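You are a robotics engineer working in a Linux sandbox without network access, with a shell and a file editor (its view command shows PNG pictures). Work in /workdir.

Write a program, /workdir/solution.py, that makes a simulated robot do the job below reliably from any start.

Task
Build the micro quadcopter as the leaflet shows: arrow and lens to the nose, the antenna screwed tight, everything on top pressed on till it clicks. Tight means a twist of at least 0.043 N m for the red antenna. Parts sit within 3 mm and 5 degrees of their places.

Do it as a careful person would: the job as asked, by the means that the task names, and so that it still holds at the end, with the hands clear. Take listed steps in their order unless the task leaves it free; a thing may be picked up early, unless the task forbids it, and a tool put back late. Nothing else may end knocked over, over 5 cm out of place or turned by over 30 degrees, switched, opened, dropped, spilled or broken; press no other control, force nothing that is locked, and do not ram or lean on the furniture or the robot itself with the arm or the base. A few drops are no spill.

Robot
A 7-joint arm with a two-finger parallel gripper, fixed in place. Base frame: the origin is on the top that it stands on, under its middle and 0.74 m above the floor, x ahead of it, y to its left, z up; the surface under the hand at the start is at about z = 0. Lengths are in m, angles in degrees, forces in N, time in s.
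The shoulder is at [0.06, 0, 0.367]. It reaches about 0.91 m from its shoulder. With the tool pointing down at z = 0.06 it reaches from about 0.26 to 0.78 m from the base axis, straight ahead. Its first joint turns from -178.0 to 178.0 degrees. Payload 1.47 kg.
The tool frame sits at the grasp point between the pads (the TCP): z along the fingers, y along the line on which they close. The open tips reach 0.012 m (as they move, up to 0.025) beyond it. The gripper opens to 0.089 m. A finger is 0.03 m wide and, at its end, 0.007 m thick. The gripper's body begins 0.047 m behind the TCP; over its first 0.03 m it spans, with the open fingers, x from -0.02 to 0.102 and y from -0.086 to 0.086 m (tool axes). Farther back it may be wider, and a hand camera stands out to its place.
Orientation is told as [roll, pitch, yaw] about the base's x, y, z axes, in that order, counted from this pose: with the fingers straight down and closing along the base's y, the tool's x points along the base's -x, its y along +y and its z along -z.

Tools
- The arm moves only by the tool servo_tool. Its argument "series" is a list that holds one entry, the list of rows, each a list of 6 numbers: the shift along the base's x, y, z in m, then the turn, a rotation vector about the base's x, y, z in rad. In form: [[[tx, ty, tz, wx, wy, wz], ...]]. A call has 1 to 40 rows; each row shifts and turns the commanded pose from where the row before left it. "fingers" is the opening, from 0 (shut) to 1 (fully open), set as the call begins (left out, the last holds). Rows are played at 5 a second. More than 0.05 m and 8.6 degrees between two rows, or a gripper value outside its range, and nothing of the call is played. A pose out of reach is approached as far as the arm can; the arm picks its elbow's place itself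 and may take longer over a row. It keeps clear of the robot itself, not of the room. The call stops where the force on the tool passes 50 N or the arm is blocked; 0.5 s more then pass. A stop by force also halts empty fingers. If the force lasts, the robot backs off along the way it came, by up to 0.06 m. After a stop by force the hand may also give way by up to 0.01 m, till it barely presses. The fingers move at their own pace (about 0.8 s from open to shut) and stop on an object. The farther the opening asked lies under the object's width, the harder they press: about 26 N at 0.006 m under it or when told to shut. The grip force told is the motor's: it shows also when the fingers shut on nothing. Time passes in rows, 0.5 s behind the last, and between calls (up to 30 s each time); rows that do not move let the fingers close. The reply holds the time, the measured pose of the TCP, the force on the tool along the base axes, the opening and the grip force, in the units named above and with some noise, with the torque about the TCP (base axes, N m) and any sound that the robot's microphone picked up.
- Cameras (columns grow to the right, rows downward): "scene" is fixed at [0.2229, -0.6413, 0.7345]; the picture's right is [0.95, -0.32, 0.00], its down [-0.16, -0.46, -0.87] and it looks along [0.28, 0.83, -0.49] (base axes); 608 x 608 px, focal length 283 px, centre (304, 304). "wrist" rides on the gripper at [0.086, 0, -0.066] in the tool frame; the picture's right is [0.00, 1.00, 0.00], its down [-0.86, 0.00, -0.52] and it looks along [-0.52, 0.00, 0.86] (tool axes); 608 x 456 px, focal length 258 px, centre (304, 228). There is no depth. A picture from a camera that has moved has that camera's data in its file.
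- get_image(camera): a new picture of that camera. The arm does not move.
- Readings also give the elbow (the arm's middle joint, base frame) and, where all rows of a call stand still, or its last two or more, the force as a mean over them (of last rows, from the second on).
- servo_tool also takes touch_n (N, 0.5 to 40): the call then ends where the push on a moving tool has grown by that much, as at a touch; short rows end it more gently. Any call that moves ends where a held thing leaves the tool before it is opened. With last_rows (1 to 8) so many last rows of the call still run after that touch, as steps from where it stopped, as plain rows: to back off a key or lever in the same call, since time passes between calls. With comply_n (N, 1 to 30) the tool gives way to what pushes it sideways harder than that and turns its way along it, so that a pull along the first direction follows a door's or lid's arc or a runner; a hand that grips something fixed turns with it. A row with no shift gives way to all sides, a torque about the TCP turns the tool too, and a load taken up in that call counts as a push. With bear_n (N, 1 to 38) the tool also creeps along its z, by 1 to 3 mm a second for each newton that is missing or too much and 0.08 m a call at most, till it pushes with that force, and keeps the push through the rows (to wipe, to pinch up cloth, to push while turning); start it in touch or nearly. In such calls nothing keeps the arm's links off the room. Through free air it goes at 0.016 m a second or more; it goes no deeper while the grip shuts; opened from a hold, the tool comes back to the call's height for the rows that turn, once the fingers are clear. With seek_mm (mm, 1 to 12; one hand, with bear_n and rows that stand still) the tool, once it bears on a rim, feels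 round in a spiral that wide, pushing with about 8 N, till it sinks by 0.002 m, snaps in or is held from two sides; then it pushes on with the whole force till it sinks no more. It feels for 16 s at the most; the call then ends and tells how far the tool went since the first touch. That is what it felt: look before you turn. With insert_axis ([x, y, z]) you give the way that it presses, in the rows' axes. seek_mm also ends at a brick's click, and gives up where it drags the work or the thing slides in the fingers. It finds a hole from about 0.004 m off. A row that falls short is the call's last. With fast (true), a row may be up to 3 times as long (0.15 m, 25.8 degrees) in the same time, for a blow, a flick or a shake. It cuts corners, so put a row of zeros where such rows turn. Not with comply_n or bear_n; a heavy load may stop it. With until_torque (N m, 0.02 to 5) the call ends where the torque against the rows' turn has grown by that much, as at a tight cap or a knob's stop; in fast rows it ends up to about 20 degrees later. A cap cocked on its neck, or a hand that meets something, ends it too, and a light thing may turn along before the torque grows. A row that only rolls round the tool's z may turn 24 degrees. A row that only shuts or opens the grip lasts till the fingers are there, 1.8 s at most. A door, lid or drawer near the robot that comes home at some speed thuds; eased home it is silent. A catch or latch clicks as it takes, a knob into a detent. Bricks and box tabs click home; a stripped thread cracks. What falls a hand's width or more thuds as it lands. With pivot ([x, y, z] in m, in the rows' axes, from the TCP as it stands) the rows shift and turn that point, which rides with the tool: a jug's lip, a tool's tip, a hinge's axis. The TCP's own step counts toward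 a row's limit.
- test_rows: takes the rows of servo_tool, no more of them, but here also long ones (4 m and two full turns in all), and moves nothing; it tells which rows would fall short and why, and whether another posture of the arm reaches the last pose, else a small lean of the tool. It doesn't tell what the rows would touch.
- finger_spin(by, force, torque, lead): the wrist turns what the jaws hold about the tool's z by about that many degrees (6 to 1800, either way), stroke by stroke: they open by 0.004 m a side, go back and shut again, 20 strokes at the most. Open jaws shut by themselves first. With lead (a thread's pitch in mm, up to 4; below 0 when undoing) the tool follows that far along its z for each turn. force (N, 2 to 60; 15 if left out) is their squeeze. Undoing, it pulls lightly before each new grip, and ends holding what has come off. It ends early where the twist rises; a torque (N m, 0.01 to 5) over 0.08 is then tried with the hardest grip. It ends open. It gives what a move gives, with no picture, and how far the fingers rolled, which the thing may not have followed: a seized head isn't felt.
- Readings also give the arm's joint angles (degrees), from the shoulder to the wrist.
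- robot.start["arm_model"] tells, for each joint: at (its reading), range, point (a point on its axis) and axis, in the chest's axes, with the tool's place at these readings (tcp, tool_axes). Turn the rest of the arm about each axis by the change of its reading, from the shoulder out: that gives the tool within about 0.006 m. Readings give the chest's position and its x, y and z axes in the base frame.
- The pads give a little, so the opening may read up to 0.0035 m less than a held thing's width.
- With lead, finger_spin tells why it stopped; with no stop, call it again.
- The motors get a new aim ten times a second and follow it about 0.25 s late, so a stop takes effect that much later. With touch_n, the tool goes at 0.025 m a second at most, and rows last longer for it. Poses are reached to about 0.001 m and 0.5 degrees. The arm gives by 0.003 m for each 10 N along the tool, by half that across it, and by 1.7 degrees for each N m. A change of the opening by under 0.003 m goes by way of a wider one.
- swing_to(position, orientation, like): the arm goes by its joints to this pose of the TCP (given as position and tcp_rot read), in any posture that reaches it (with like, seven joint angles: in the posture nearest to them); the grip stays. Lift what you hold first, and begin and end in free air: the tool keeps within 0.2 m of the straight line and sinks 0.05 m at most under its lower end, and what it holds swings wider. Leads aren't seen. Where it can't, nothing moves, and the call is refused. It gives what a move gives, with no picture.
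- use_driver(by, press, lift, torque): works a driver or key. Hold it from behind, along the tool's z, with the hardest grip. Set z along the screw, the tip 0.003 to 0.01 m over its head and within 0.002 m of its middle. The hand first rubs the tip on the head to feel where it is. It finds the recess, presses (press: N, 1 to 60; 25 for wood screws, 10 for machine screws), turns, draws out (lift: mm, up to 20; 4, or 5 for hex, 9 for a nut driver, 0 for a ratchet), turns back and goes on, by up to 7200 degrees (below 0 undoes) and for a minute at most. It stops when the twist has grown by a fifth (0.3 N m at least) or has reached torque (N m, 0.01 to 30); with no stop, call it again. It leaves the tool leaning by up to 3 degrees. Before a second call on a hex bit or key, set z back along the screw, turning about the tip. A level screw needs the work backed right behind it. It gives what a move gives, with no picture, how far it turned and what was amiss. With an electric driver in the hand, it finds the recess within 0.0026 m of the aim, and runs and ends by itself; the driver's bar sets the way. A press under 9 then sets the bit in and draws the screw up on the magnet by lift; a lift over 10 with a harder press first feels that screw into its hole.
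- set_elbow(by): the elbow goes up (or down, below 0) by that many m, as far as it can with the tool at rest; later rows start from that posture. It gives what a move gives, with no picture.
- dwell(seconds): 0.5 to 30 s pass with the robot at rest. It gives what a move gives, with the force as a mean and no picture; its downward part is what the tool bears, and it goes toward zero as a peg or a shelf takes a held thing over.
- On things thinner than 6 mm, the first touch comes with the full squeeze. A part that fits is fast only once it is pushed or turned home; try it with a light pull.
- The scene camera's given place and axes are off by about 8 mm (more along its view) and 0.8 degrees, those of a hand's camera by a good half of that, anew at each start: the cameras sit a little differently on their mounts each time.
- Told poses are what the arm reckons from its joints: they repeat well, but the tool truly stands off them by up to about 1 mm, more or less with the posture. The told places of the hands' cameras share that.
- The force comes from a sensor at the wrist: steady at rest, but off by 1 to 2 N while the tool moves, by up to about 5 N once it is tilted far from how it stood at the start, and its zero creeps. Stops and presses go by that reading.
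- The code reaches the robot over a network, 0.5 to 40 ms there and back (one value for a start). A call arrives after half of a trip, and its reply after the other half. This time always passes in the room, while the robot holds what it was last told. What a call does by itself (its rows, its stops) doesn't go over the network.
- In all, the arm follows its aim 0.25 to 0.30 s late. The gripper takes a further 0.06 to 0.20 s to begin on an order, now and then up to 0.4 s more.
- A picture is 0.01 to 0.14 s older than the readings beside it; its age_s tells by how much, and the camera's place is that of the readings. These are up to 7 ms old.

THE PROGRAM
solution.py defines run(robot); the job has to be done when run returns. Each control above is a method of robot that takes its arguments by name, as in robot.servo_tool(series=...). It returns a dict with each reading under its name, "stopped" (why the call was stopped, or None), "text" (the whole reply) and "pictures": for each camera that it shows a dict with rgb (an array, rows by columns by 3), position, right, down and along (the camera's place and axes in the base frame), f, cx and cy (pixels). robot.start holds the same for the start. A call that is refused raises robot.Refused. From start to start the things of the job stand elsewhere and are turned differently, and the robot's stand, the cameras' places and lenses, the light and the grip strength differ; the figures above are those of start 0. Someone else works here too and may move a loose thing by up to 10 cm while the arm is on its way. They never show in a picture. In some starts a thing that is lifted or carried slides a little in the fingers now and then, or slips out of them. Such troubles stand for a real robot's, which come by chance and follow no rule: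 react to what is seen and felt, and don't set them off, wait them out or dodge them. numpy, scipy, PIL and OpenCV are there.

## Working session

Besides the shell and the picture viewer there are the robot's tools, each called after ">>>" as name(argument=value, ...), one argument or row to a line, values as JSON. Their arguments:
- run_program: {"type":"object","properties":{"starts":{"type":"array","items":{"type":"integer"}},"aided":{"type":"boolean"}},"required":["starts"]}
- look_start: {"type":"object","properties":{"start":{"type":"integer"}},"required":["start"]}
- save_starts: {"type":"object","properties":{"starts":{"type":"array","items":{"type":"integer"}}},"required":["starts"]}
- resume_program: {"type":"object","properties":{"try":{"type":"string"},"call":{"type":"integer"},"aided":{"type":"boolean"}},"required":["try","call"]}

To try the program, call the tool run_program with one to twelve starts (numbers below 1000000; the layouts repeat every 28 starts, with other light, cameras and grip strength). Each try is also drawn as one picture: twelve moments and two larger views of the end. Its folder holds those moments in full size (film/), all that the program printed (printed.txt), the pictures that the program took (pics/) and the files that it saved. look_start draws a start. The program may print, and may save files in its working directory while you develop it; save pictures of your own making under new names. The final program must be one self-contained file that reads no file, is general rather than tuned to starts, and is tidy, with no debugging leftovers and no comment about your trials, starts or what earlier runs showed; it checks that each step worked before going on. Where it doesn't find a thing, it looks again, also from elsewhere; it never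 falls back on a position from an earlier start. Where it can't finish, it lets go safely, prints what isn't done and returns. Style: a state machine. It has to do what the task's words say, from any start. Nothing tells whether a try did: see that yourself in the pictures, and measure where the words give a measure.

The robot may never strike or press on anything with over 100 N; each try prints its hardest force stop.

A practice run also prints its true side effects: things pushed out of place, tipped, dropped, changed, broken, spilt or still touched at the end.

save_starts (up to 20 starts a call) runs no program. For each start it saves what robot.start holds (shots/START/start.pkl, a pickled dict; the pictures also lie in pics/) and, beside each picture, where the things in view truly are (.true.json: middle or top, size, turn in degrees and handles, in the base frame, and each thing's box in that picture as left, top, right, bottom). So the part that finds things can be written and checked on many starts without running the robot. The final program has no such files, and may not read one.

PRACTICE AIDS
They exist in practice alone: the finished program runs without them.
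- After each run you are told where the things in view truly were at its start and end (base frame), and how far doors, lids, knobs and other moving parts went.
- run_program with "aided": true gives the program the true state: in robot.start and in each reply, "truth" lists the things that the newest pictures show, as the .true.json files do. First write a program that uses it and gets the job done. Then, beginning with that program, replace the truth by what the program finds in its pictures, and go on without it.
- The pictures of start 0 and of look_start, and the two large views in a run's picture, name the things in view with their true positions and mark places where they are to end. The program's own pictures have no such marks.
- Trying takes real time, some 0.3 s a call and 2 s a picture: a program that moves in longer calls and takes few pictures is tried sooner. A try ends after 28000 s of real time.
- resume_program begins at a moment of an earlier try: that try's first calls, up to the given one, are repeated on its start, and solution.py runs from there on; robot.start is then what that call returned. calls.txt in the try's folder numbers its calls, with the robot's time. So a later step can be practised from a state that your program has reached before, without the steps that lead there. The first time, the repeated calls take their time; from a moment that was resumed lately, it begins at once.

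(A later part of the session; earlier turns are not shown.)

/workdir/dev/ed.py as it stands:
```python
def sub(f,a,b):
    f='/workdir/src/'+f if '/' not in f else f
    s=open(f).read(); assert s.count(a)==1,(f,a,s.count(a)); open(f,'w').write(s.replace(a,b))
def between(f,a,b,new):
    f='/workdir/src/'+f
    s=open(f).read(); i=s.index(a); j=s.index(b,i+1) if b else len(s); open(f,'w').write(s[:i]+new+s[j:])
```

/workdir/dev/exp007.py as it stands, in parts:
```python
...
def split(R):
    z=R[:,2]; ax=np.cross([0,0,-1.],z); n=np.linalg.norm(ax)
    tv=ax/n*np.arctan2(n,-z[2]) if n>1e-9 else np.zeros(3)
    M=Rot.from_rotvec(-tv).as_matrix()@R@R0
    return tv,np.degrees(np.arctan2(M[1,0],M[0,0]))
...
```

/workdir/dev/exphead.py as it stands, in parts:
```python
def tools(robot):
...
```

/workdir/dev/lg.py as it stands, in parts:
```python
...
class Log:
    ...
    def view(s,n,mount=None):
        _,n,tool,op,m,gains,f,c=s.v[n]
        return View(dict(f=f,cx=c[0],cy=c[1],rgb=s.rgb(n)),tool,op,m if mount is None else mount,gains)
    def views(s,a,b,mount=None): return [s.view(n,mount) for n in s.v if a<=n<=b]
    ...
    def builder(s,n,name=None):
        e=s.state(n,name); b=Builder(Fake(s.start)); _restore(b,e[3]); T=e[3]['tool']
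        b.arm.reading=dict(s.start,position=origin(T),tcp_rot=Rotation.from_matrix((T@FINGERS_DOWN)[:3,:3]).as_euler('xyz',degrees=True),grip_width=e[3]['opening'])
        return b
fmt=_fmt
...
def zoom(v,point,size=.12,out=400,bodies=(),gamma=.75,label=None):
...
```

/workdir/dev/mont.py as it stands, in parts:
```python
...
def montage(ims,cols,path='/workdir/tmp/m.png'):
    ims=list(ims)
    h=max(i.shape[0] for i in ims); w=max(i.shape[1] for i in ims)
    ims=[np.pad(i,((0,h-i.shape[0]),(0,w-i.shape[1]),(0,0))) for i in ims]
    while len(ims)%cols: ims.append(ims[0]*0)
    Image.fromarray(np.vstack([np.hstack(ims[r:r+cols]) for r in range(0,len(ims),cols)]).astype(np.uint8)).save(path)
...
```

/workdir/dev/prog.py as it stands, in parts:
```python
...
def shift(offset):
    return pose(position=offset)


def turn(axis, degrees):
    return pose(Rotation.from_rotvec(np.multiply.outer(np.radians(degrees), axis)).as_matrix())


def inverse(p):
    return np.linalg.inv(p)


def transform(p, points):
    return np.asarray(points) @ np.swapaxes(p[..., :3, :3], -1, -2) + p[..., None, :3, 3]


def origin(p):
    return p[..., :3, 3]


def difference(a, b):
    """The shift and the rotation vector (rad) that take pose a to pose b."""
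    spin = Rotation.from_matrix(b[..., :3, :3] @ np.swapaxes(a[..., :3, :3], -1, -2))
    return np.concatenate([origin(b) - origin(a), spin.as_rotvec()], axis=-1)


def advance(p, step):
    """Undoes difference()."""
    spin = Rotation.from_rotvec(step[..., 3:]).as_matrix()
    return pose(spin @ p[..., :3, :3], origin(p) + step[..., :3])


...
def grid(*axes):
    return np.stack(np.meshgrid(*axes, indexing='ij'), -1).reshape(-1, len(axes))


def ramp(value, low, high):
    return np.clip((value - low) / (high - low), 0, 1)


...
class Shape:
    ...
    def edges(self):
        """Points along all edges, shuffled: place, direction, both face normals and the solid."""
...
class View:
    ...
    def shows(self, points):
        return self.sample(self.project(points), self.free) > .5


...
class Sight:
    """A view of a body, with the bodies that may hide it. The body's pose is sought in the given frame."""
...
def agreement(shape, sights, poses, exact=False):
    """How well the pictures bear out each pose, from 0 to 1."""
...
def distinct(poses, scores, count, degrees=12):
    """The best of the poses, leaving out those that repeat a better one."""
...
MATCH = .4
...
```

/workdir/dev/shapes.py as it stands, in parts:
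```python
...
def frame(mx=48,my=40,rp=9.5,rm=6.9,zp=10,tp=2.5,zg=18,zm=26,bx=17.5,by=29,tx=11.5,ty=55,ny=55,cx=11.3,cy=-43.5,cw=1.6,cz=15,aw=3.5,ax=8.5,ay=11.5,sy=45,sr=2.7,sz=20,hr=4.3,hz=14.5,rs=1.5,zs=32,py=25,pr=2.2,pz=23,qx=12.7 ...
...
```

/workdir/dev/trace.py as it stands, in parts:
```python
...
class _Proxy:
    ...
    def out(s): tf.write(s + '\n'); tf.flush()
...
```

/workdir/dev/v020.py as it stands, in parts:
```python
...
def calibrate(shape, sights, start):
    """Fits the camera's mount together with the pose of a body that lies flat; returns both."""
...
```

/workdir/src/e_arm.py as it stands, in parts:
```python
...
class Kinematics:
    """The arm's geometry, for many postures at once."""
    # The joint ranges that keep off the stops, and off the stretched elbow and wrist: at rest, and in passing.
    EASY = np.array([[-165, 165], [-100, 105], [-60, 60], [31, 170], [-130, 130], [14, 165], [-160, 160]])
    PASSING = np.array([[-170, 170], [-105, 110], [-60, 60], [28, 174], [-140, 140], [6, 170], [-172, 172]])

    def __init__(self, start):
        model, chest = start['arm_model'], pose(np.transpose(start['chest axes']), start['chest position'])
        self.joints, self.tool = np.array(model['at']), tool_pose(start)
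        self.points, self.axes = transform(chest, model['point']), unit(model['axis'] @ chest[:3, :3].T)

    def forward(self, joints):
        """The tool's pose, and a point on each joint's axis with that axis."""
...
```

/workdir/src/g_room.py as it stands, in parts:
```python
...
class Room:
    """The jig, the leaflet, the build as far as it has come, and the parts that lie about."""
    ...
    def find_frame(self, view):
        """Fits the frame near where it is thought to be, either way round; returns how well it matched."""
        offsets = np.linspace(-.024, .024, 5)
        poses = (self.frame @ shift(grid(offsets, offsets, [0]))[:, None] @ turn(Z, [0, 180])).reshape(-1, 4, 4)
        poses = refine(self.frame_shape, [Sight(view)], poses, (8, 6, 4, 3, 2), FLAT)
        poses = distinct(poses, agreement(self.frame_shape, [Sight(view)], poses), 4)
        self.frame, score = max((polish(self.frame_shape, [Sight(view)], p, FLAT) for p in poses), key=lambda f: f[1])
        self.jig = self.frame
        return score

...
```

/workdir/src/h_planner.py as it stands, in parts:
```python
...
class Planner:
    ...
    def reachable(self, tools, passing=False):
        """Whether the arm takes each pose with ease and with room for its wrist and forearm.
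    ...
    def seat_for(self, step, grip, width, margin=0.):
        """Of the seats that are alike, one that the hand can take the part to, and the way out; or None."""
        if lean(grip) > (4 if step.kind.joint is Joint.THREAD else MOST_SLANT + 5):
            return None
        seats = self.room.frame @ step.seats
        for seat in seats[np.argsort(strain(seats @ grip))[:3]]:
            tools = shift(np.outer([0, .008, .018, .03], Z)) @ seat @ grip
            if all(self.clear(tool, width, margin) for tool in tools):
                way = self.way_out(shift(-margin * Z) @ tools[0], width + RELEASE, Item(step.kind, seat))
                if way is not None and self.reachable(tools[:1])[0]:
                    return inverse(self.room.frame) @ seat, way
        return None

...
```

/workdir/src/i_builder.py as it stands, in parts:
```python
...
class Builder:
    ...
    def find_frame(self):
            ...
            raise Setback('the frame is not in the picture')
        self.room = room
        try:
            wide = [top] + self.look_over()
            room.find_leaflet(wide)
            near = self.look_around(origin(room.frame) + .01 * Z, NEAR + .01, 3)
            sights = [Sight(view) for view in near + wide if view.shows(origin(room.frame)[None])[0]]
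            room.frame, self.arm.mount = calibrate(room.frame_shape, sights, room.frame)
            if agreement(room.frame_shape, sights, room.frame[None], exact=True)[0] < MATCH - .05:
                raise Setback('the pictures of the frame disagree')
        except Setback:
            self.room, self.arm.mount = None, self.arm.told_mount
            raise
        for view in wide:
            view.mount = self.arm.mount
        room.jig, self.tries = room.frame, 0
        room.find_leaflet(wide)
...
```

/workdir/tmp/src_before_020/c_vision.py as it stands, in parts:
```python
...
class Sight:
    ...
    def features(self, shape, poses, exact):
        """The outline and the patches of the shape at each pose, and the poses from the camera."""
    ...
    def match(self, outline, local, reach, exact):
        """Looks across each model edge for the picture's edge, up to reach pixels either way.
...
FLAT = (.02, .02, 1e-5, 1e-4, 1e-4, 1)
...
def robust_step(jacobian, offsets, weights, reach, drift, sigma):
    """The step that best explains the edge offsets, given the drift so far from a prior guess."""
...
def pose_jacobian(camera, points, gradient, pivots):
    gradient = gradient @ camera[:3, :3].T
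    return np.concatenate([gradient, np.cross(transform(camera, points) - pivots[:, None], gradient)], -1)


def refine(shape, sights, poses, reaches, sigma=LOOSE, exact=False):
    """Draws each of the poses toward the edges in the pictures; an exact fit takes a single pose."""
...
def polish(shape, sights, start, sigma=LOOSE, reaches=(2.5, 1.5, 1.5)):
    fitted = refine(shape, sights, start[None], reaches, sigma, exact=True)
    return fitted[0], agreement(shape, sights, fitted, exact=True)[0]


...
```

View /workdir/tmp/m.png

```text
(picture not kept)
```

```bash
cd /workdir && cat src/c_vision.py src/d_search.py
```

```text
# -------------------------------------------------------------------------------------------- hand

FULL_OPENING = 0.0889
FINGERS_DOWN = pose(np.diag([-1., 1, -1]))


def fingertip(opening):
    """How far the fingertips reach beyond the TCP."""
    return np.sqrt(.055 ** 2 - (opening / 2 - .009) ** 2) - .03004


def finger_solids(opening):
    pad, tip = opening / MM / 2, fingertip(opening) / MM
    sections = [(15, pad, pad + 7, tip), (15, pad, pad + 12, tip - 38), (17, pad + 2, pad + 35, tip - 56),
                (19, 12, 72, -100)]
    slices = [box(-x, x, inner, outer, z - .1, z) for x, inner, outer, z in sections]
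    return [solid for pair in zip(slices, slices[1:]) for solid in mirrored(np.vstack(pair), Y)]


@lru_cache(maxsize=None)
def hand_model(opening_mm):
    """The hand as a shape in the tool's frame, and points along its edges."""
    camera = prism([(39, -60), (96, -60), (111, -80), (111, -128), (39, -128)], -51, 51)[:, [0, 2, 1]]
    knuckle = box(-21, 21, 45, 79 + opening_mm / 8, -100, min(opening_mm / 2 - 80, -45))
    shape = Shape(painted('black', *finger_solids(opening_mm * MM), *mirrored(knuckle, Y), camera,
                          box(-43, 43, -64, 64, -170, -72)))
    place, *_, solid = shape.edges
    return shape, np.vstack([shape.corners, place[solid < 2][::2], place[solid >= 2][::12]])


def hand(opening):
    return hand_model(round(opening / MM))


# ------------------------------------------------------------------------------------------ vision

class View:
    """One wrist picture, with its colours evened out. Its camera stands at tool @ mount."""

    def __init__(self, picture, tool, opening, mount, gains=1):
        self.tool, self.opening, self.mount = tool, opening, mount
        self.focal, self.centre = picture['f'], np.array([picture['cx'], picture['cy']])
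        rgb = picture['rgb'] * np.float32(gains)
        self.rgb = rgb * np.float32(125 / np.median(rgb[:len(rgb) * 2 // 3:4, ::4].max(-1)))

    @property
    def camera(self):
        return self.tool @ self.mount

    def pixels(self, local):
        return self.centre + self.focal * local[..., :2] / np.maximum(local[..., 2:], .01)

    def project(self, points):
        return self.pixels(transform(inverse(self.camera), points))

    def rays(self, pixels):
        local = np.concatenate([(pixels - self.centre) / self.focal, np.ones_like(pixels[..., :1])], -1)
        return unit(local @ self.camera[:3, :3].T)

    def sample(self, pixels, image=None, method=cv2.INTER_LINEAR):
        image = self.rgb if image is None else image
        at = (pixels - .5).astype(np.float32).reshape(-1, pixels.shape[-2], 2)
        values = [cv2.remap(image, at[k:k + 30000], None, method) for k in range(0, len(at), 30000)]
        return np.concatenate(values).reshape(pixels.shape[:-1] + image.shape[2:])

    @cached_property
    def free(self):
        """1 where the picture shows the room, 0 where it may show the hand."""
        mask = np.zeros(self.rgb.shape[:2], np.uint8)
        mask[3:int(self.centre[1] + .62 * self.focal), 3:-3] = 1
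        for solid in finger_solids(self.opening):
            corners = self.pixels(transform(inverse(self.mount), solid * MM))
            cv2.fillConvexPoly(mask, cv2.convexHull(corners.astype(np.int32)), 0)
        return cv2.erode(mask, np.ones((5, 5))).astype(np.float32)

    def shows(self, points):
        return self.sample(self.project(points), self.free) > .5


@dataclass
class Sight:
    """A view of a body, with the bodies that may hide it. The body's pose is sought in the given frame."""
    view: View
    hiding: list = field(default_factory=list)
    in_hand: bool = False
    frame: np.ndarray = field(default_factory=pose)

    @property
    def camera(self):
        return inverse(self.frame) @ self.view.camera

    def features(self, shape, poses, exact):
        """The outline and the patches of the shape at each pose, and the poses from the camera."""
        local = inverse(self.camera) @ poses
        eyes = origin(inverse(local))
        if not exact:
            return *shape.sketch(eyes), local
        count = 500 if shape.radius > .05 else 220
        return shape.outline(eyes[0], count)[None], shape.patches(eyes[0], 150)[None], local

    def seen(self, points, exact):
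        """Which of these points (camera frame) nothing known stands in front of."""
        pixels = self.view.pixels(points)
        if self.in_hand:
            return (abs(pixels - self.view.centre) < self.view.centre - 4).all(-1)
        seen = self.view.sample(pixels, self.view.free) > .5
        for shape, at in self.hiding if exact else []:
            camera = inverse(at) @ self.camera
            rays = points[0] @ camera[:3, :3].T
            near = norm(np.cross(unit(rays), shape.middle - origin(camera)), axis=1) < shape.radius
            if near.any():
                seen[0, near] &= shape.cast(origin(camera), rays[near])[1] > .995
        return seen

    def match(self, outline, local, reach, exact):
        """Looks across each model edge for the picture's edge, up to reach pixels either way.

        Returns the points in the camera frame, the gradient of their pixel offsets, the offsets
        found, the strength of each edge (0 to 1) and which points are in sight.
        """
        view = self.view
        points = transform(local, outline[..., :3])
        across = unit((outline[..., 3:6] @ np.swapaxes(local[:, :3, :3], 1, 2))[..., :2])
        step = max(reach / 6, .5 if exact else .75)
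        gap = max(1, round(1.5 / step))
        half = int(np.ceil(reach / step))
        offsets = np.arange(-half - gap, half + gap + 1) * step
        lines = view.pixels(points)[..., None, :] + offsets[:, None] * across[..., None, :]
        if exact:
            along = across[..., None, ::-1] * (1, -1)
            rgb = sum(view.sample(lines + k * along, method=cv2.INTER_CUBIC) for k in (-1, 0, 1)) / 3
        else:
            rgb = view.sample(lines)
        inside = outline[..., 6:7].astype(int)
        own = likeness(rgb, inside)
        before, after = own[..., :-2 * gap], own[..., 2 * gap:]
        alike = outline[..., 7:8] == inside
        colour = np.where(alike, .8 * np.minimum(before, after), before * (1 - .7 * after))
        colour = np.where(inside == COLOURS.index('white'), .3 + .7 * np.maximum(colour, .6 * before), colour)
        span = max(1, round(.9 / step))
        change = np.roll(rgb, -span, -2) - np.roll(rgb, span, -2)
        change = np.sqrt(np.einsum('...i,...i', change, change))[..., gap:-gap]
        offsets = offsets[gap:-gap]
        strength = colour * change / (change + 14) * 1.25
        best = (strength * np.exp(-.5 * (offsets / reach) ** 2)).argmax(-1)[..., None]
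        for _ in range(2 if exact else 0):
            best = np.clip(best, 1, 2 * half - 1)
            best = best - 1 + np.take_along_axis(change, best + [-1, 0, 1], -1).argmax(-1)[..., None]
        best = np.clip(best, 1, 2 * half - 1)
        a, b, c = np.moveaxis(np.take_along_axis(change, best + [-1, 0, 1], -1), -1, 0)
        found = offsets[best[..., 0]] + step * np.clip((c - a) / np.maximum(4 * b - 2 * a - 2 * c, 1e-3), -1, 1)
        slant = -(across * points[..., :2]).sum(-1, keepdims=True) / points[..., 2:]
        gradient = np.concatenate([across, slant], -1) * view.focal / points[..., 2:]
        strength = np.minimum(np.take_along_axis(strength, best, -1)[..., 0], 1)
        return points, gradient, found, strength, self.seen(points, exact)


# How far a fit may stray from its guess: along x, y, z (m) and about them (rad).
LOOSE = (.02, .02, .02, 1, 1, 1)
FLAT = (.02, .02, 1e-5, 1e-4, 1e-4, 1)
STILL = (.0006, .0006, .0006, .02, .012, .1)
SLIDING = (.0006, .0006, .005, .02, .012, .1)
SWINGING = (.0006, .0006, .005, .02, .5, .3)


def robust_step(jacobian, offsets, weights, reach, drift, sigma):
    """The step that best explains the edge offsets, given the drift so far from a prior guess."""
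    stiffness, step = 1 / np.square(sigma), np.zeros_like(drift)
    for spread in (reach, reach / 2, reach / 4):
        residual = offsets - np.einsum('nki,ni->nk', jacobian, step)
        weighted = np.swapaxes(jacobian * (weights / (1 + (residual / spread) ** 2))[..., None], 1, 2)
        step = np.linalg.solve(weighted @ jacobian + np.diag(stiffness),
                               weighted @ offsets[..., None] - (stiffness * drift)[..., None])[..., 0]
    return step


def pose_jacobian(camera, points, gradient, pivots):
    gradient = gradient @ camera[:3, :3].T
    return np.concatenate([gradient, np.cross(transform(camera, points) - pivots[:, None], gradient)], -1)


def refine(shape, sights, poses, reaches, sigma=LOOSE, exact=False):
    """Draws each of the poses toward the edges in the pictures; an exact fit takes a single pose."""
    start = poses = poses @ shift(shape.middle)
    for reach in reaches:
        rows = []
        for sight in sights:
            outline, _, local = sight.features(shape, poses @ shift(-shape.middle), exact)
            points, gradient, found, strength, seen = sight.match(outline, local, reach, exact)
            weights = strength * seen * 150 / max(outline.shape[1], 1) / reach
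            rows.append((pose_jacobian(sight.camera, points, gradient, origin(poses)), found, weights))
        rows = [np.concatenate(column, 1) for column in zip(*rows)]
        poses = advance(poses, robust_step(*rows, reach, difference(start, poses), sigma))
    return poses @ shift(-shape.middle)


def agreement(shape, sights, poses, exact=False):
    """How well the pictures bear out each pose, from 0 to 1."""
    total, weight = 0, 1e-6
    for sight in sights:
        outline, patches, local = sight.features(shape, poses, exact)
        _, _, found, strength, seen = sight.match(outline, local, 2, exact)
        edges = (strength * np.exp(-.5 * (found / (.8 if exact else 1.1)) ** 2) * seen).sum(1)
        points = transform(local, patches[..., :3])
        shown = sight.seen(points, exact)
        colours = likeness(sight.view.sample(sight.view.pixels(points)), patches[..., 3].astype(int))
        share = seen.mean(1)
        total += share * (.6 * edges / (seen.sum(1) + 1) + .4 * (colours * shown).sum(1) / (shown.sum(1) + 1))
        weight += share
    return total / np.maximum(weight, .5)


def polish(shape, sights, start, sigma=LOOSE, reaches=(2.5, 1.5, 1.5)):
    fitted = refine(shape, sights, start[None], reaches, sigma, exact=True)
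    return fitted[0], agreement(shape, sights, fitted, exact=True)[0]


def calibrate(shape, sights, start):
    """Fits the camera's mount together with the pose of a body that lies flat; returns both."""
    mount = told = sights[0].view.mount
    body = start
    for reach in (8, 6, 4, 3, 2, 1.5, 1.5):
        rows = []
        for sight in sights:
            outline, _, local = sight.features(shape, body[None], True)
            points, gradient, found, strength, seen = sight.match(outline, local, reach, True)
            of_body = pose_jacobian(sight.camera, points, gradient, origin(body)[None])
            of_mount = -pose_jacobian(mount, points, gradient, origin(mount)[None])
            rows.append((np.concatenate([of_body, of_mount], -1), found, strength * seen / reach))
        rows = [np.concatenate(column, 1) for column in zip(*rows)]
        drift = np.r_[difference(start, body), difference(told, mount)][None]
        step = robust_step(*rows, reach, drift, FLAT + (.005,) * 3 + (.01,) * 3)[0]
        body, mount = advance(body, step[:6]), advance(mount, step[6:])
        for sight in sights:
            sight.view.mount = mount
    return body, mount


def colour_centre(colour, sights, guess, radius):
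    """The point near guess on which the pictures centre a patch of this colour."""
    point = guess
    disc = grid(*[np.linspace(-1, 1, 41)] * 2)
    disc = disc[norm(disc, axis=1) < 1]
    for _ in range(3):
        stiffness = np.diag([1e-3, 1e-3, .05])
        pull = stiffness @ guess
        for sight in sights:
            view, local = sight.view, transform(inverse(sight.camera), point[None])[0]
            pixels = view.pixels(local) + disc * radius * view.focal / max(local[2], .05)
            weights = likeness(view.sample(pixels), COLOURS.index(colour)) ** 2
            weights *= view.sample(pixels, view.free)
            if weights.mean() > .005:
                ray = unit(sight.camera[:3, :3] @ np.r_[weights @ pixels / weights.sum() - view.centre, view.focal])
                across = np.eye(3) - np.outer(ray, ray)
                stiffness, pull = stiffness + across, pull + across @ origin(sight.camera)
        point = np.linalg.solve(stiffness, pull)
    return point


def blending(shape, colour, sights, fitted):
    """How much of what lies just around a fitted body has the body's own colour."""
    total, count = 0, 1
    for sight in sights:
        outline, _, local = sight.features(shape, fitted[None], True)
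        rim = outline[:, outline[0, :, 7] == NOTHING]
        points = transform(local, rim[..., :3] + 3 * MM * rim[..., 3:6])
        if points.size:
            seen = sight.seen(points, True)
            total += (likeness(sight.view.sample(sight.view.pixels(points)), COLOURS.index(colour)) * seen).sum()
            count += seen.sum()
    return total / count


def distinct(poses, scores, count, degrees=12):
    """The best of the poses, leaving out those that repeat a better one."""
    kept = []
    for k in np.argsort(-scores):
        twins = (np.einsum('nij,ij->n', poses[kept, :3, :3], poses[k, :3, :3]) > 1 + 2 * np.cos(np.radians(degrees)))
        if not (twins & (norm(origin(poses[kept]) - origin(poses[k]), axis=1) < 3 * MM)).any():
            kept.append(k)
        if len(kept) == count:
            break
    return poses[kept]


QUARTER_TURNS = pose(Rotation.create_group('O').as_matrix())


def search(shape, colour, spins, sights, guess, implausible, sigma=LOOSE):
    """Finds a body in any attitude near guess. Returns (pose, score) pairs, the best first."""
    patch = shape.patch(colour)
    centre = patch.mean(0)
    point = colour_centre(colour, sights, guess, norm(patch - centre, axis=1).max() + 6 * MM)
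    tilts = np.array([align(Z, up) for up in [Z, -Z, *directions(36)]])
    poses = shift(point) @ (tilts[:, None] @ turn(Z, spins)).reshape(-1, 4, 4) @ shift(-centre)
    scale = np.mean([s.view.focal / norm(origin(s.camera) - point) for s in sights])
    far = float(np.clip(.25 * shape.radius * scale, 4, 12))

    def narrow(poses, reaches, count):
        poses = refine(shape, sights, poses, reaches, sigma)
        return distinct(poses, agreement(shape, sights, poses) - implausible(poses), count)

    poses = narrow(poses, (far, far * .7, 4), 30)
    poses = narrow(poses, (far * .6, 4, 3, 2), 6)
    twins = poses[0] @ shift(shape.middle) @ QUARTER_TURNS @ shift(-shape.middle)
    poses = narrow(np.concatenate([poses, twins]), (far * .6, 4, 3, 2), 4)
    fits = [polish(shape, sights, p, sigma) for p in poses]
    return sorted([(p, score - implausible(p[None])[0]) for p, score in fits], key=lambda fit: -fit[1])


def fit_in_hand(shape, view, hold):
    """Fits a held body, which may have slid down and swung about the pads. Returns its hold and a score."""
    closing = view.tool[:3, 1]
    level = shift(origin(view.tool)) @ turn(Z, np.degrees(np.arctan2(-closing[0], closing[1])))
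    sights, guess = [Sight(view, in_hand=True, frame=level)], inverse(level) @ view.tool @ hold
    middle = shift(shape.middle)
    pivot = origin(guess @ middle)
    fits = [polish(shape, sights, guess, STILL, (4, 3, 2, 1.5))]
    for sigma, swings in ((SLIDING, [0]), (SWINGING, [-25, 0, 25])):
        moves = shift(pivot - np.outer([0, .003, .007, .012], Z))[:, None] @ turn(Y, swings) @ shift(-pivot)
        poses = refine(shape, sights, moves.reshape(-1, 4, 4) @ guess, (10, 7, 5, 3), sigma)
        fits += [polish(shape, sights, p, sigma) for p in distinct(poses, agreement(shape, sights, poses), 2, 5)]

    def merit(fit):
        moved, turned = apart(guess @ middle, fit[0] @ middle)
        return fit[1] - .04 * ramp(moved, .001, .002) - .14 * ramp(turned, 1, 10)

    fitted, score = max(fits, key=merit)
    return inverse(view.tool) @ level @ fitted, score
```

```bash
cd /workdir && cat > tmp/d4.py <<'EOF'
import sys; sys.path.insert(0,'/workdir/dev')
from lg import *
for name in sorted(glob.glob('runs/015_*')+glob.glob('runs/020_*')):
    L=Log(name.split('/')[1]); e=[e for e in L.states if e[1]=='choose'][0][3]
    d=difference(e['told'],e['mount']); print(name,(d[:3]*1e3).round(1),np.degrees(d[3:]).round(2),fmt(e['room']['frame']), L.v[list(L.v)[0]][6])
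L=Log('020_start17'); b=L.builder(28,'inspect'); room=b.room
V=L.views(0,28,b.arm.mount); print(list(L.v)[:12])
ims=[]
for v in V[1:]:
    if v.shows(origin(room.frame)[None])[0]:
        print(agreement(room.frame_shape,[Sight(v)],room.frame[None],True), fmt(v.tool))
        ims.append(zoom(v,origin(room.frame),.2,500,[(room.frame_shape,room.frame)]))
montage(ims[-6:],3)
EOF
python tmp/d4.py
```

```text
runs/015_start1 [-1.7  2.7 -4.1] [-0.19  0.31 -0.22] (424.8,279.6,26.0) tilt 0.0 yaw -0.1 257.6
runs/015_start10 [1.5 2.4 3.8] [-0.26  0.74 -0.57] (475.0,280.0,26.0) tilt 0.0 yaw -0.0 257.6
runs/015_start13 [ 2.6  4.2 -0.2] [-0.12 -0.14 -0.11] (474.7,230.3,26.0) tilt 0.0 yaw 0.1 257.6
runs/015_start16 [-4.1  5.3  4.1] [-0.04 -0.33 -0.17] (424.6,279.9,26.0) tilt 0.0 yaw 0.0 257.6
runs/015_start21 [-1.3  6.7  4.1] [ 0.61 -0.54  0.04] (474.2,278.7,26.0) tilt 0.0 yaw 0.0 257.6
runs/015_start27 [-0.1  1.7  3.4] [ 0.55 -0.03  0.03] (374.1,279.9,26.0) tilt 0.0 yaw 0.0 257.6
runs/015_start6 [ 2.4  3.  -4.5] [ 0.23 -0.01 -0.29] (475.7,279.6,26.0) tilt 0.0 yaw -0.1 257.6
runs/015_start8 [-2.6  2.7  7.8] [ 0.36 -0.27 -0.03] (463.1,-66.8,26.0) tilt 0.0 yaw -45.0 257.6
runs/020_start17 [ 1.7  1.  -3.7] [ 0.48 -0.93 -0.18] (426.8,279.8,26.0) tilt 0.0 yaw -0.2 257.6
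runs/020_start2 [-0.8  2.4 -2.1] [-0.09 -0.22 -0.22] (325.1,278.9,26.0) tilt 0.0 yaw -0.1 257.6
runs/020_start3 [ 2.9 -2.2 -4.1] [-0.02  0.1  -0.29] (498.6,173.2,26.0) tilt 0.0 yaw -135.1 257.6
runs/020_start7 [  7.2   1.3 -12.9] [-0.08 -0.33  0.03] (474.6,229.8,26.0) tilt 0.0 yaw 0.1 257.6
[3, 4, 7, 10, 13, 16, 19, 22, 25, 28, 31, 34]
[0.47] (413.6,282.4,340.0) tilt 179.8 yaw 38.5
[0.63] (193.3,284.6,232.2) tilt 179.9 yaw 60.2
[0.56] (351.6,391.4,232.0) tilt 179.9 yaw 44.8
[0.56] (512.2,232.4,232.4) tilt 180.0 yaw 14.9
[0.55] (653.0,353.0,232.3) tilt 179.9 yaw 15.0
[0.62] (439.4,285.7,128.0) tilt 179.7 yaw 29.8
[0.32] (424.9,285.7,128.5) tilt 179.9 yaw 149.8
[0.27] (433.4,273.5,128.5) tilt 179.6 yaw -75.0
```

View /workdir/tmp/m.png

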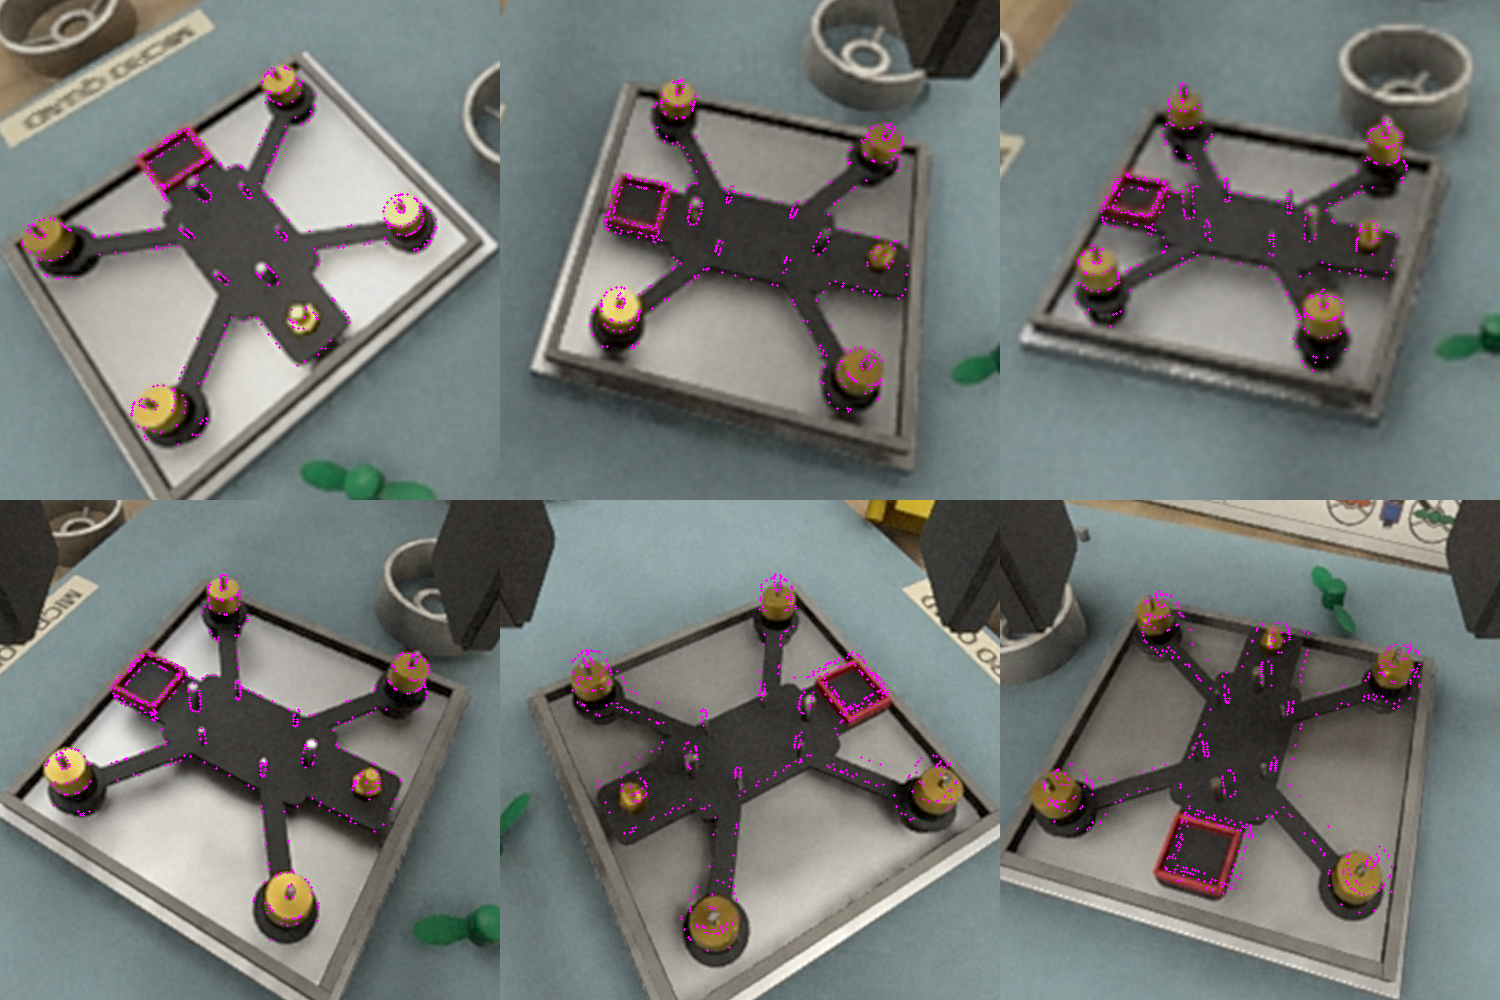

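```bash
cd /workdir && python - <<'EOF'
import sys; sys.path.insert(0,'dev')
from ed import *
between('c_vision.py','def calibrate(',None,'')
s=open('src/c_vision.py').read().rstrip('\n')+'\n'; open('src/c_vision.py','w').write(s)
EOF
tail -5 src/c_vision.py; echo ------; head -12 src/d_search.py; git status 2>/dev/null | head -1; diff <(cat src/c_vision.py src/d_search.py) <(sed -n '/- hand$/,/- arm$/p' dev/v020.py) | head -60
```

```text
def polish(shape, sights, start, sigma=LOOSE, reaches=(2.5, 1.5, 1.5)):
    fitted = refine(shape, sights, start[None], reaches, sigma, exact=True)
    return fitted[0], agreement(shape, sights, fitted, exact=True)[0]
------


def colour_centre(colour, sights, guess, radius):
    """The point near guess on which the pictures centre a patch of this colour."""
    point = guess
    disc = grid(*[np.linspace(-1, 1, 41)] * 2)
    disc = disc[norm(disc, axis=1) < 1]
    for _ in range(3):
        stiffness = np.diag([1e-3, 1e-3, .05])
        pull = stiffness @ guess
        for sight in sights:
            view, local = sight.view, transform(inverse(sight.camera), point[None])[0]
1,2d0
< 
< 
219a218,238
> def calibrate(shape, sights, start):
>     """Fits the camera's mount together with the pose of a body that lies flat; returns both."""
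>     mount = told = sights[0].view.mount
>     body = start
>     for reach in (8, 6, 4, 3, 2, 1.5, 1.5):
>         rows = []
>         for sight in sights:
>             outline, _, local = sight.features(shape, body[None], True)
>             points, gradient, found, strength, seen = sight.match(outline, local, reach, True)
>             of_body = pose_jacobian(sight.camera, points, gradient, origin(body)[None])
>             of_mount = -pose_jacobian(mount, points, gradient, origin(mount)[None])
>             rows.append((np.concatenate([of_body, of_mount], -1), found, strength * seen / reach))
>         rows = [np.concatenate(column, 1) for column in zip(*rows)]
>         drift = np.r_[difference(start, body), difference(told, mount)][None]
>         step = robust_step(*rows, reach, drift, FLAT + (.005,) * 3 + (.01,) * 3)[0]
>         body, mount = advance(body, step[:6]), advance(mount, step[6:])
>         for sight in sights:
>             sight.view.mount = mount
>     return body, mount
> 
> 
310a330,332
> 
> 
> # --------------------------------------------------------------------------------------------- arm
```

```bash
cd /workdir && cat >> src/c_vision.py <<'EOF'


def locate(shape, sight, guesses, sigma):
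    """The best fit of a body that may stand a few cm beside any of the guesses, with its score."""
    offsets = np.linspace(-.024, .024, 7)
    poses = (shift(grid(offsets, offsets, [0]))[:, None] @ guesses).reshape(-1, 4, 4)
    poses = refine(shape, [sight], poses, (8, 6, 4, 3, 2), sigma)
    poses = distinct(poses, agreement(shape, [sight], poses), 4)
    return max((polish(shape, [sight], p, sigma) for p in poses), key=lambda fit: fit[1])


def calibrate(shape, sights, start):
    """Fits the camera's mount together with the pose of a body that lies flat; returns both.

    The first rounds go by where each picture alone puts the body, the later ones by the edges.
    """
    mount = told = sights[0].view.mount
    body, alone = start, [locate(shape, sight, start[None], LEVEL) for sight in sights]
    alone = [(inverse(sight.camera) @ fitted, score) for sight, (fitted, score) in zip(sights, alone)]
    for reach in (40, 20, 10, 4, 3, 2, 1.5, 1.5):
        rows = []
        for sight, (fitted, score) in zip(sights, alone):
            outline, _, local = sight.features(shape, body[None], True)
            points, gradient, found, strength, seen = sight.match(outline, local, reach, True)
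            if reach > 5:
                found = (gradient * (transform(fitted, outline[..., :3]) - points)).sum(-1)
                strength = ramp(score, .3, .6)
            of_body = pose_jacobian(sight.camera, points, gradient, origin(body)[None])
            of_mount = -pose_jacobian(mount, points, gradient, origin(mount)[None])
            rows.append((np.concatenate([of_body, of_mount], -1), found, strength * seen / reach))
        rows = [np.concatenate(column, 1) for column in zip(*rows)]
        drift = np.r_[difference(start, body), difference(told, mount)][None]
        step = robust_step(*rows, reach, drift, FLAT + (.005,) * 3 + (.01,) * 3)[0]
        body, mount = advance(body, step[:6]), advance(mount, step[6:])
        for sight in sights:
            sight.view.mount = mount
    return body, mount
EOF
python - <<'EOF'
import sys; sys.path.insert(0,'dev')
from ed import *
sub('c_vision.py','STILL = (','LEVEL = (.02, .02, .01, .02, .02, 1)\nSTILL = (')
between('g_room.py','        offsets = np.linspace(-.024, .024, 5)','        self.jig = self.frame\n','''        self.frame, score = locate(self.frame_shape, Sight(view), self.frame @ turn(Z, [0, 180]), FLAT)
''')
sub('i_builder.py','''            if agreement(room.frame_shape, sights, room.frame[None], exact=True)[0] < MATCH - .05:''',
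'''            if min(agreement(room.frame_shape, [sight], room.frame[None], True)[0] for sight in sights[:3]) < MATCH:''')
sub('e_arm.py','[14, 165], [-160, 160]','[7, 165], [-160, 160]')
sub('e_arm.py','[6, 170], [-172, 172]','[3, 170], [-172, 172]')
sub('h_planner.py','self.reachable(tools[:1])[0]','self.reachable(tools[:1], passing=margin < 0)[0]')
EOF
./build.sh; cat > tmp/d5.py <<'EOF'
import sys; sys.path.insert(0,'/workdir/dev')
from lg import *
rng=np.random.default_rng(0)
for name in sorted(glob.glob('runs/015_*')+glob.glob('runs/020_*')):
    L=Log(name.split('/')[1]); st=[e for e in L.states if e[1]=='choose'][0]; e=st[3]
    ref=None
    for trial in range(3):
        told=e['told'] if trial==0 else advance(ref,rng.normal(size=6)*np.r_[.005,.005,.008,.012,.012,.012])
        V=L.views(4,st[2],told); t=time.time()
        room=Room(shift(rng.normal(size=3)*(.008,.008,0))@e['room']['frame']@turn(Z,rng.normal()*2)); s=room.find_frame(V[0])
        sights=[Sight(v) for v in V[-3:]+V[:-3] if v.shows(origin(room.frame)[None])[0]]
        F,m=calibrate(room.frame_shape,sights,room.frame)
        if trial==0: ref=m
        d=difference(e['mount'] if trial==0 else ref,m); d0=difference(told,m)
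        print(name[5:],'%.2f'%s,(d0[:3]*1e3).round(1),'diff',(d[:3]*1e3).round(1),np.degrees(d[3:]).round(2),fmt(F),np.array([agreement(room.frame_shape,[s],F[None],True)[0] for s in sights[:3]]),'%.1fs'%(time.time()-t))
EOF
python tmp/d5.py
```

```text
015_start1 0.47 [-1.7  2.7 -4.1] diff [-0.  0.  0.] [ 0. -0.  0.] (424.8,279.6,26.0) tilt 0.0 yaw -0.1 [0.59 0.62 0.61] 4.8s
015_start1 0.43 [  2.7  -1.8 -10.4] diff [ 0. -0.  0.] [ 0. -0. -0.] (424.8,279.6,26.0) tilt 0.0 yaw -0.1 [0.59 0.62 0.61] 4.8s
015_start1 0.49 [6.2 3.7 4.3] diff [-0. -0. -0.] [-0.    0.01  0.  ] (424.8,279.6,26.0) tilt 0.0 yaw -0.1 [0.59 0.63 0.61] 4.6s
015_start10 0.46 [1.5 2.4 3.8] diff [-0.  0.  0.] [0. 0. 0.] (475.0,280.0,26.0) tilt 0.0 yaw -0.0 [0.6  0.61 0.6 ] 4.7s
015_start10 0.45 [ 2.3 -1.1  8.1] diff [-0. -0. -0.] [-0.  0. -0.] (475.0,280.0,26.0) tilt 0.0 yaw -0.0 [0.6  0.61 0.6 ] 4.7s
015_start10 0.45 [-3.9 -7.4 10. ] diff [-0.  0. -0.] [0.01 0.01 0.  ] (475.0,280.0,26.0) tilt 0.0 yaw -0.0 [0.6  0.61 0.6 ] 4.6s
015_start13 0.38 [ 2.6  4.2 -0.2] diff [ 0. -0.  0.] [ 0. -0. -0.] (474.7,230.3,26.0) tilt 0.0 yaw 0.1 [0.53 0.56 0.55] 4.3s
015_start13 0.38 [ 0.  -3.2 10.3] diff [-0.  0. -0.] [0.01 0.01 0.01] (474.7,230.3,26.0) tilt 0.0 yaw 0.1 [0.53 0.56 0.55] 4.1s
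015_start13 0.37 [-8.7  2.5 -2.7] diff [-0.  0. -0.] [-0.    0.01  0.01] (474.7,230.3,26.0) tilt 0.0 yaw 0.1 [0.53 0.56 0.55] 4.0s
015_start16 0.46 [-4.1  5.3  4.1] diff [-0. -0.  0.] [ 0.  0. -0.] (424.6,279.9,26.0) tilt 0.0 yaw 0.0 [0.6  0.59 0.56] 4.7s
015_start16 0.45 [ 3.3 -4.6 -0.4] diff [ 0.  0. -0.] [ 0.01  0.   -0.  ] (424.6,279.9,26.0) tilt 0.0 yaw 0.0 [0.59 0.58 0.56] 4.6s
015_start16 0.45 [-2.9 -6.4  6. ] diff [ 0.  0. -0.] [0.01 0.   0.01] (424.6,279.9,26.0) tilt 0.0 yaw 0.0 [0.6  0.58 0.56] 4.5s
015_start21 0.45 [-1.3  6.7  4.1] diff [ 0. -0.  0.] [-0. -0.  0.] (474.2,278.7,26.0) tilt 0.0 yaw 0.0 [0.62 0.63 0.63] 4.7s
015_start21 0.45 [-2.6 -4.9  1.3] diff [-0.1  0.  -0. ] [0.   0.02 0.01] (474.2,278.7,26.0) tilt 0.0 yaw 0.0 [0.61 0.63 0.63] 4.6s
015_start21 0.44 [ 2.9 -0.5  0.6] diff [-0.1  0.  -0. ] [0.01 0.02 0.01] (474.2,278.7,26.0) tilt 0.0 yaw 0.0 [0.61 0.63 0.63] 4.5s
015_start27 0.48 [-0.1  1.7  3.4] diff [ 0. -0.  0.] [ 0. -0. -0.] (374.1,279.9,26.0) tilt 0.0 yaw 0.0 [0.57 0.62 0.63] 5.2s
015_start27 0.43 [ 0.7  3.9 11.4] diff [-0.  0.  0.] [ 0.  0. -0.] (374.1,279.9,26.0) tilt 0.0 yaw 0.0 [0.58 0.62 0.63] 5.0s
015_start27 0.43 [  0.1  -5.2 -11.2] diff [0. 0. 0.] [ 0.01 -0.01  0.  ] (374.1,279.9,26.0) tilt 0.0 yaw 0.0 [0.58 0.62 0.63] 5.3s
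015_start6 0.42 [ 2.4  3.  -4.5] diff [-0. -0.  0.] [ 0. -0. -0.] (475.7,279.6,26.0) tilt 0.0 yaw -0.1 [0.6  0.62 0.61] 4.7s
015_start6 0.45 [ 4.1 -5.4  2.3] diff [ 0.1  0.  -0. ] [ 0.   -0.02  0.01] (475.7,279.6,26.0) tilt 0.0 yaw -0.1 [0.6  0.62 0.61] 4.9s
015_start6 0.42 [ 5.9 12.  -4.1] diff [ 0. -0.  0.] [-0. -0. -0.] (475.7,279.6,26.0) tilt 0.0 yaw -0.1 [0.61 0.62 0.61] 5.1s
015_start8 0.43 [-2.6  2.7  7.8] diff [-0. -0. -0.] [ 0.  0. -0.] (463.1,-66.8,26.0) tilt 0.0 yaw -45.0 [0.58 0.59 0.58] 5.7s
015_start8 0.43 [-4.6 -1.8 -4.9] diff [0. 0. 0.] [-0.   -0.01  0.  ] (463.1,-66.8,26.0) tilt 0.0 yaw -45.0 [0.58 0.59 0.57] 5.4s
015_start8 0.44 [-3.1  1.   3.5] diff [0. 0. 0.] [ 0. -0.  0.] (463.1,-66.8,26.0) tilt 0.0 yaw -45.0 [0.58 0.59 0.58] 5.5s
020_start17 0.44 [-0.9 -0.3 -3.4] diff [-2.6 -1.3  0.3] [ 0.04 -0.   -0.25] (424.3,279.3,26.0) tilt 0.0 yaw 0.0 [0.61 0.63 0.59] 5.0s
020_start17 0.46 [6.4 2.9 3.8] diff [ 0.  0. -0.] [ 0.01 -0.01 -0.  ] (424.3,279.3,26.0) tilt 0.0 yaw 0.0 [0.61 0.63 0.6 ] 5.0s
020_start17 0.46 [-0.8  6.5  3.7] diff [ 0.  0. -0.] [ 0.01 -0.    0.  ] (424.3,279.3,26.0) tilt 0.0 yaw 0.0 [0.62 0.63 0.6 ] 4.9s
020_start2 0.43 [-0.8  2.4 -2.1] diff [-0.  0.  0.] [0. 0. 0.] (325.1,278.9,26.0) tilt 0.0 yaw -0.1 [0.61 0.61 0.59] 5.3s
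020_start2 0.43 [ 0.4 10.1  5.2] diff [ 0.  0. -0.] [ 0.   -0.    0.01] (325.1,278.9,26.0) tilt 0.0 yaw -0.1 [0.61 0.61 0.59] 5.5s
020_start2 0.41 [ 3.5  7.4 -9.6] diff [0. 0. 0.] [ 0. -0. -0.] (325.1,278.9,26.0) tilt 0.0 yaw -0.1 [0.61 0.61 0.59] 5.6s
020_start3 0.47 [ 2.9 -2.2 -4.1] diff [ 0. -0.  0.] [-0. -0. -0.] (498.6,173.2,26.0) tilt 0.0 yaw -135.1 [0.61 0.61 0.6 ] 4.5s
020_start3 0.51 [-8.8 -1.   3. ] diff [ 0.  0. -0.] [ 0.01  0.   -0.01] (498.6,173.2,26.0) tilt 0.0 yaw -135.1 [0.61 0.61 0.6 ] 4.3s
020_start3 0.49 [-4.  -4.2  5.3] diff [ 0.  0. -0.] [ 0.   -0.    0.01] (498.6,173.2,26.0) tilt 0.0 yaw -135.1 [0.61 0.61 0.6 ] 4.5s
020_start7 0.34 [  7.2   1.3 -12.9] diff [-0.  0.  0.] [ 0. -0. -0.] (474.6,229.8,26.0) tilt 0.0 yaw 0.1 [0.53 0.58 0.56] 4.3s
020_start7 0.28 [  7.1   4.1 -22. ] diff [ 0. -0.  0.] [ 0.01 -0.01 -0.01] (474.6,229.8,26.0) tilt 0.0 yaw 0.2 [0.53 0.58 0.56] 4.3s
020_start7 0.39 [ 6.5 -7.1 -3.6] diff [ 0.  0. -0.] [ 0. -0. -0.] (474.6,229.8,26.0) tilt 0.0 yaw 0.1 [0.53 0.58 0.56] 4.5s
```

```bash
cd /workdir && cat > tmp/d6.py <<'EOF'
import sys; sys.path.insert(0,'/workdir/dev')
from lg import *
rng=np.random.default_rng(0)
for name in sorted(glob.glob('runs/015_*')+glob.glob('runs/020_*')):
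    L=Log(name.split('/')[1]); st=[e for e in L.states if e[1]=='choose'][0]; e=st[3]
    room=Room(e['room']['frame']); v=L.view(4,e['told']); out=[]
    for sg in (FLAT,LEVEL):
        for a in (0,180):
            F,s=locate(room.frame_shape,Sight(v),room.frame@turn(Z,[a]),sg); out.append('%.2f'%s)
    F,s=locate(room.frame_shape,Sight(v),shift((.12,0,0))@room.frame@turn(Z,[0,180]),LEVEL)
    V=L.views(4,st[2],e['mount'])[-3:]
    print(name,out,'beside %.2f'%s,np.array([agreement(room.frame_shape,[Sight(v)],room.frame@turn(Z,[a]),True)[0] for a in (0,180) for v in V]))
EOF
python tmp/d6.py
```

```text
runs/015_start1 ['0.47', '0.38', '0.48', '0.39'] beside 0.06 [0.59 0.62 0.61 0.46 0.47 0.44]
runs/015_start10 ['0.46', '0.38', '0.47', '0.39'] beside 0.05 [0.6  0.61 0.6  0.45 0.47 0.45]
runs/015_start13 ['0.38', '0.34', '0.38', '0.35'] beside 0.04 [0.53 0.56 0.55 0.4  0.44 0.41]
runs/015_start16 ['0.46', '0.37', '0.46', '0.37'] beside 0.11 [0.6  0.58 0.56 0.46 0.46 0.4 ]
runs/015_start21 ['0.45', '0.36', '0.45', '0.36'] beside 0.06 [0.61 0.63 0.63 0.44 0.47 0.47]
runs/015_start27 ['0.48', '0.41', '0.48', '0.41'] beside 0.12 [0.57 0.62 0.63 0.44 0.45 0.49]
runs/015_start6 ['0.42', '0.36', '0.46', '0.37'] beside 0.05 [0.6  0.62 0.61 0.46 0.47 0.46]
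runs/015_start8 ['0.43', '0.36', '0.45', '0.37'] beside 0.09 [0.58 0.59 0.58 0.45 0.45 0.42]
runs/020_start17 ['0.44', '0.36', '0.47', '0.39'] beside 0.04 [0.62 0.32 0.27 0.48 0.28 0.25]
runs/020_start2 ['0.43', '0.35', '0.45', '0.37'] beside 0.07 [0.61 0.61 0.59 0.46 0.48 0.45]
runs/020_start3 ['0.47', '0.39', '0.49', '0.39'] beside 0.11 [0.61 0.61 0.6  0.47 0.44 0.46]
runs/020_start7 ['0.33', '0.30', '0.41', '0.36'] beside 0.05 [0.53 0.58 0.56 0.41 0.45 0.41]
```

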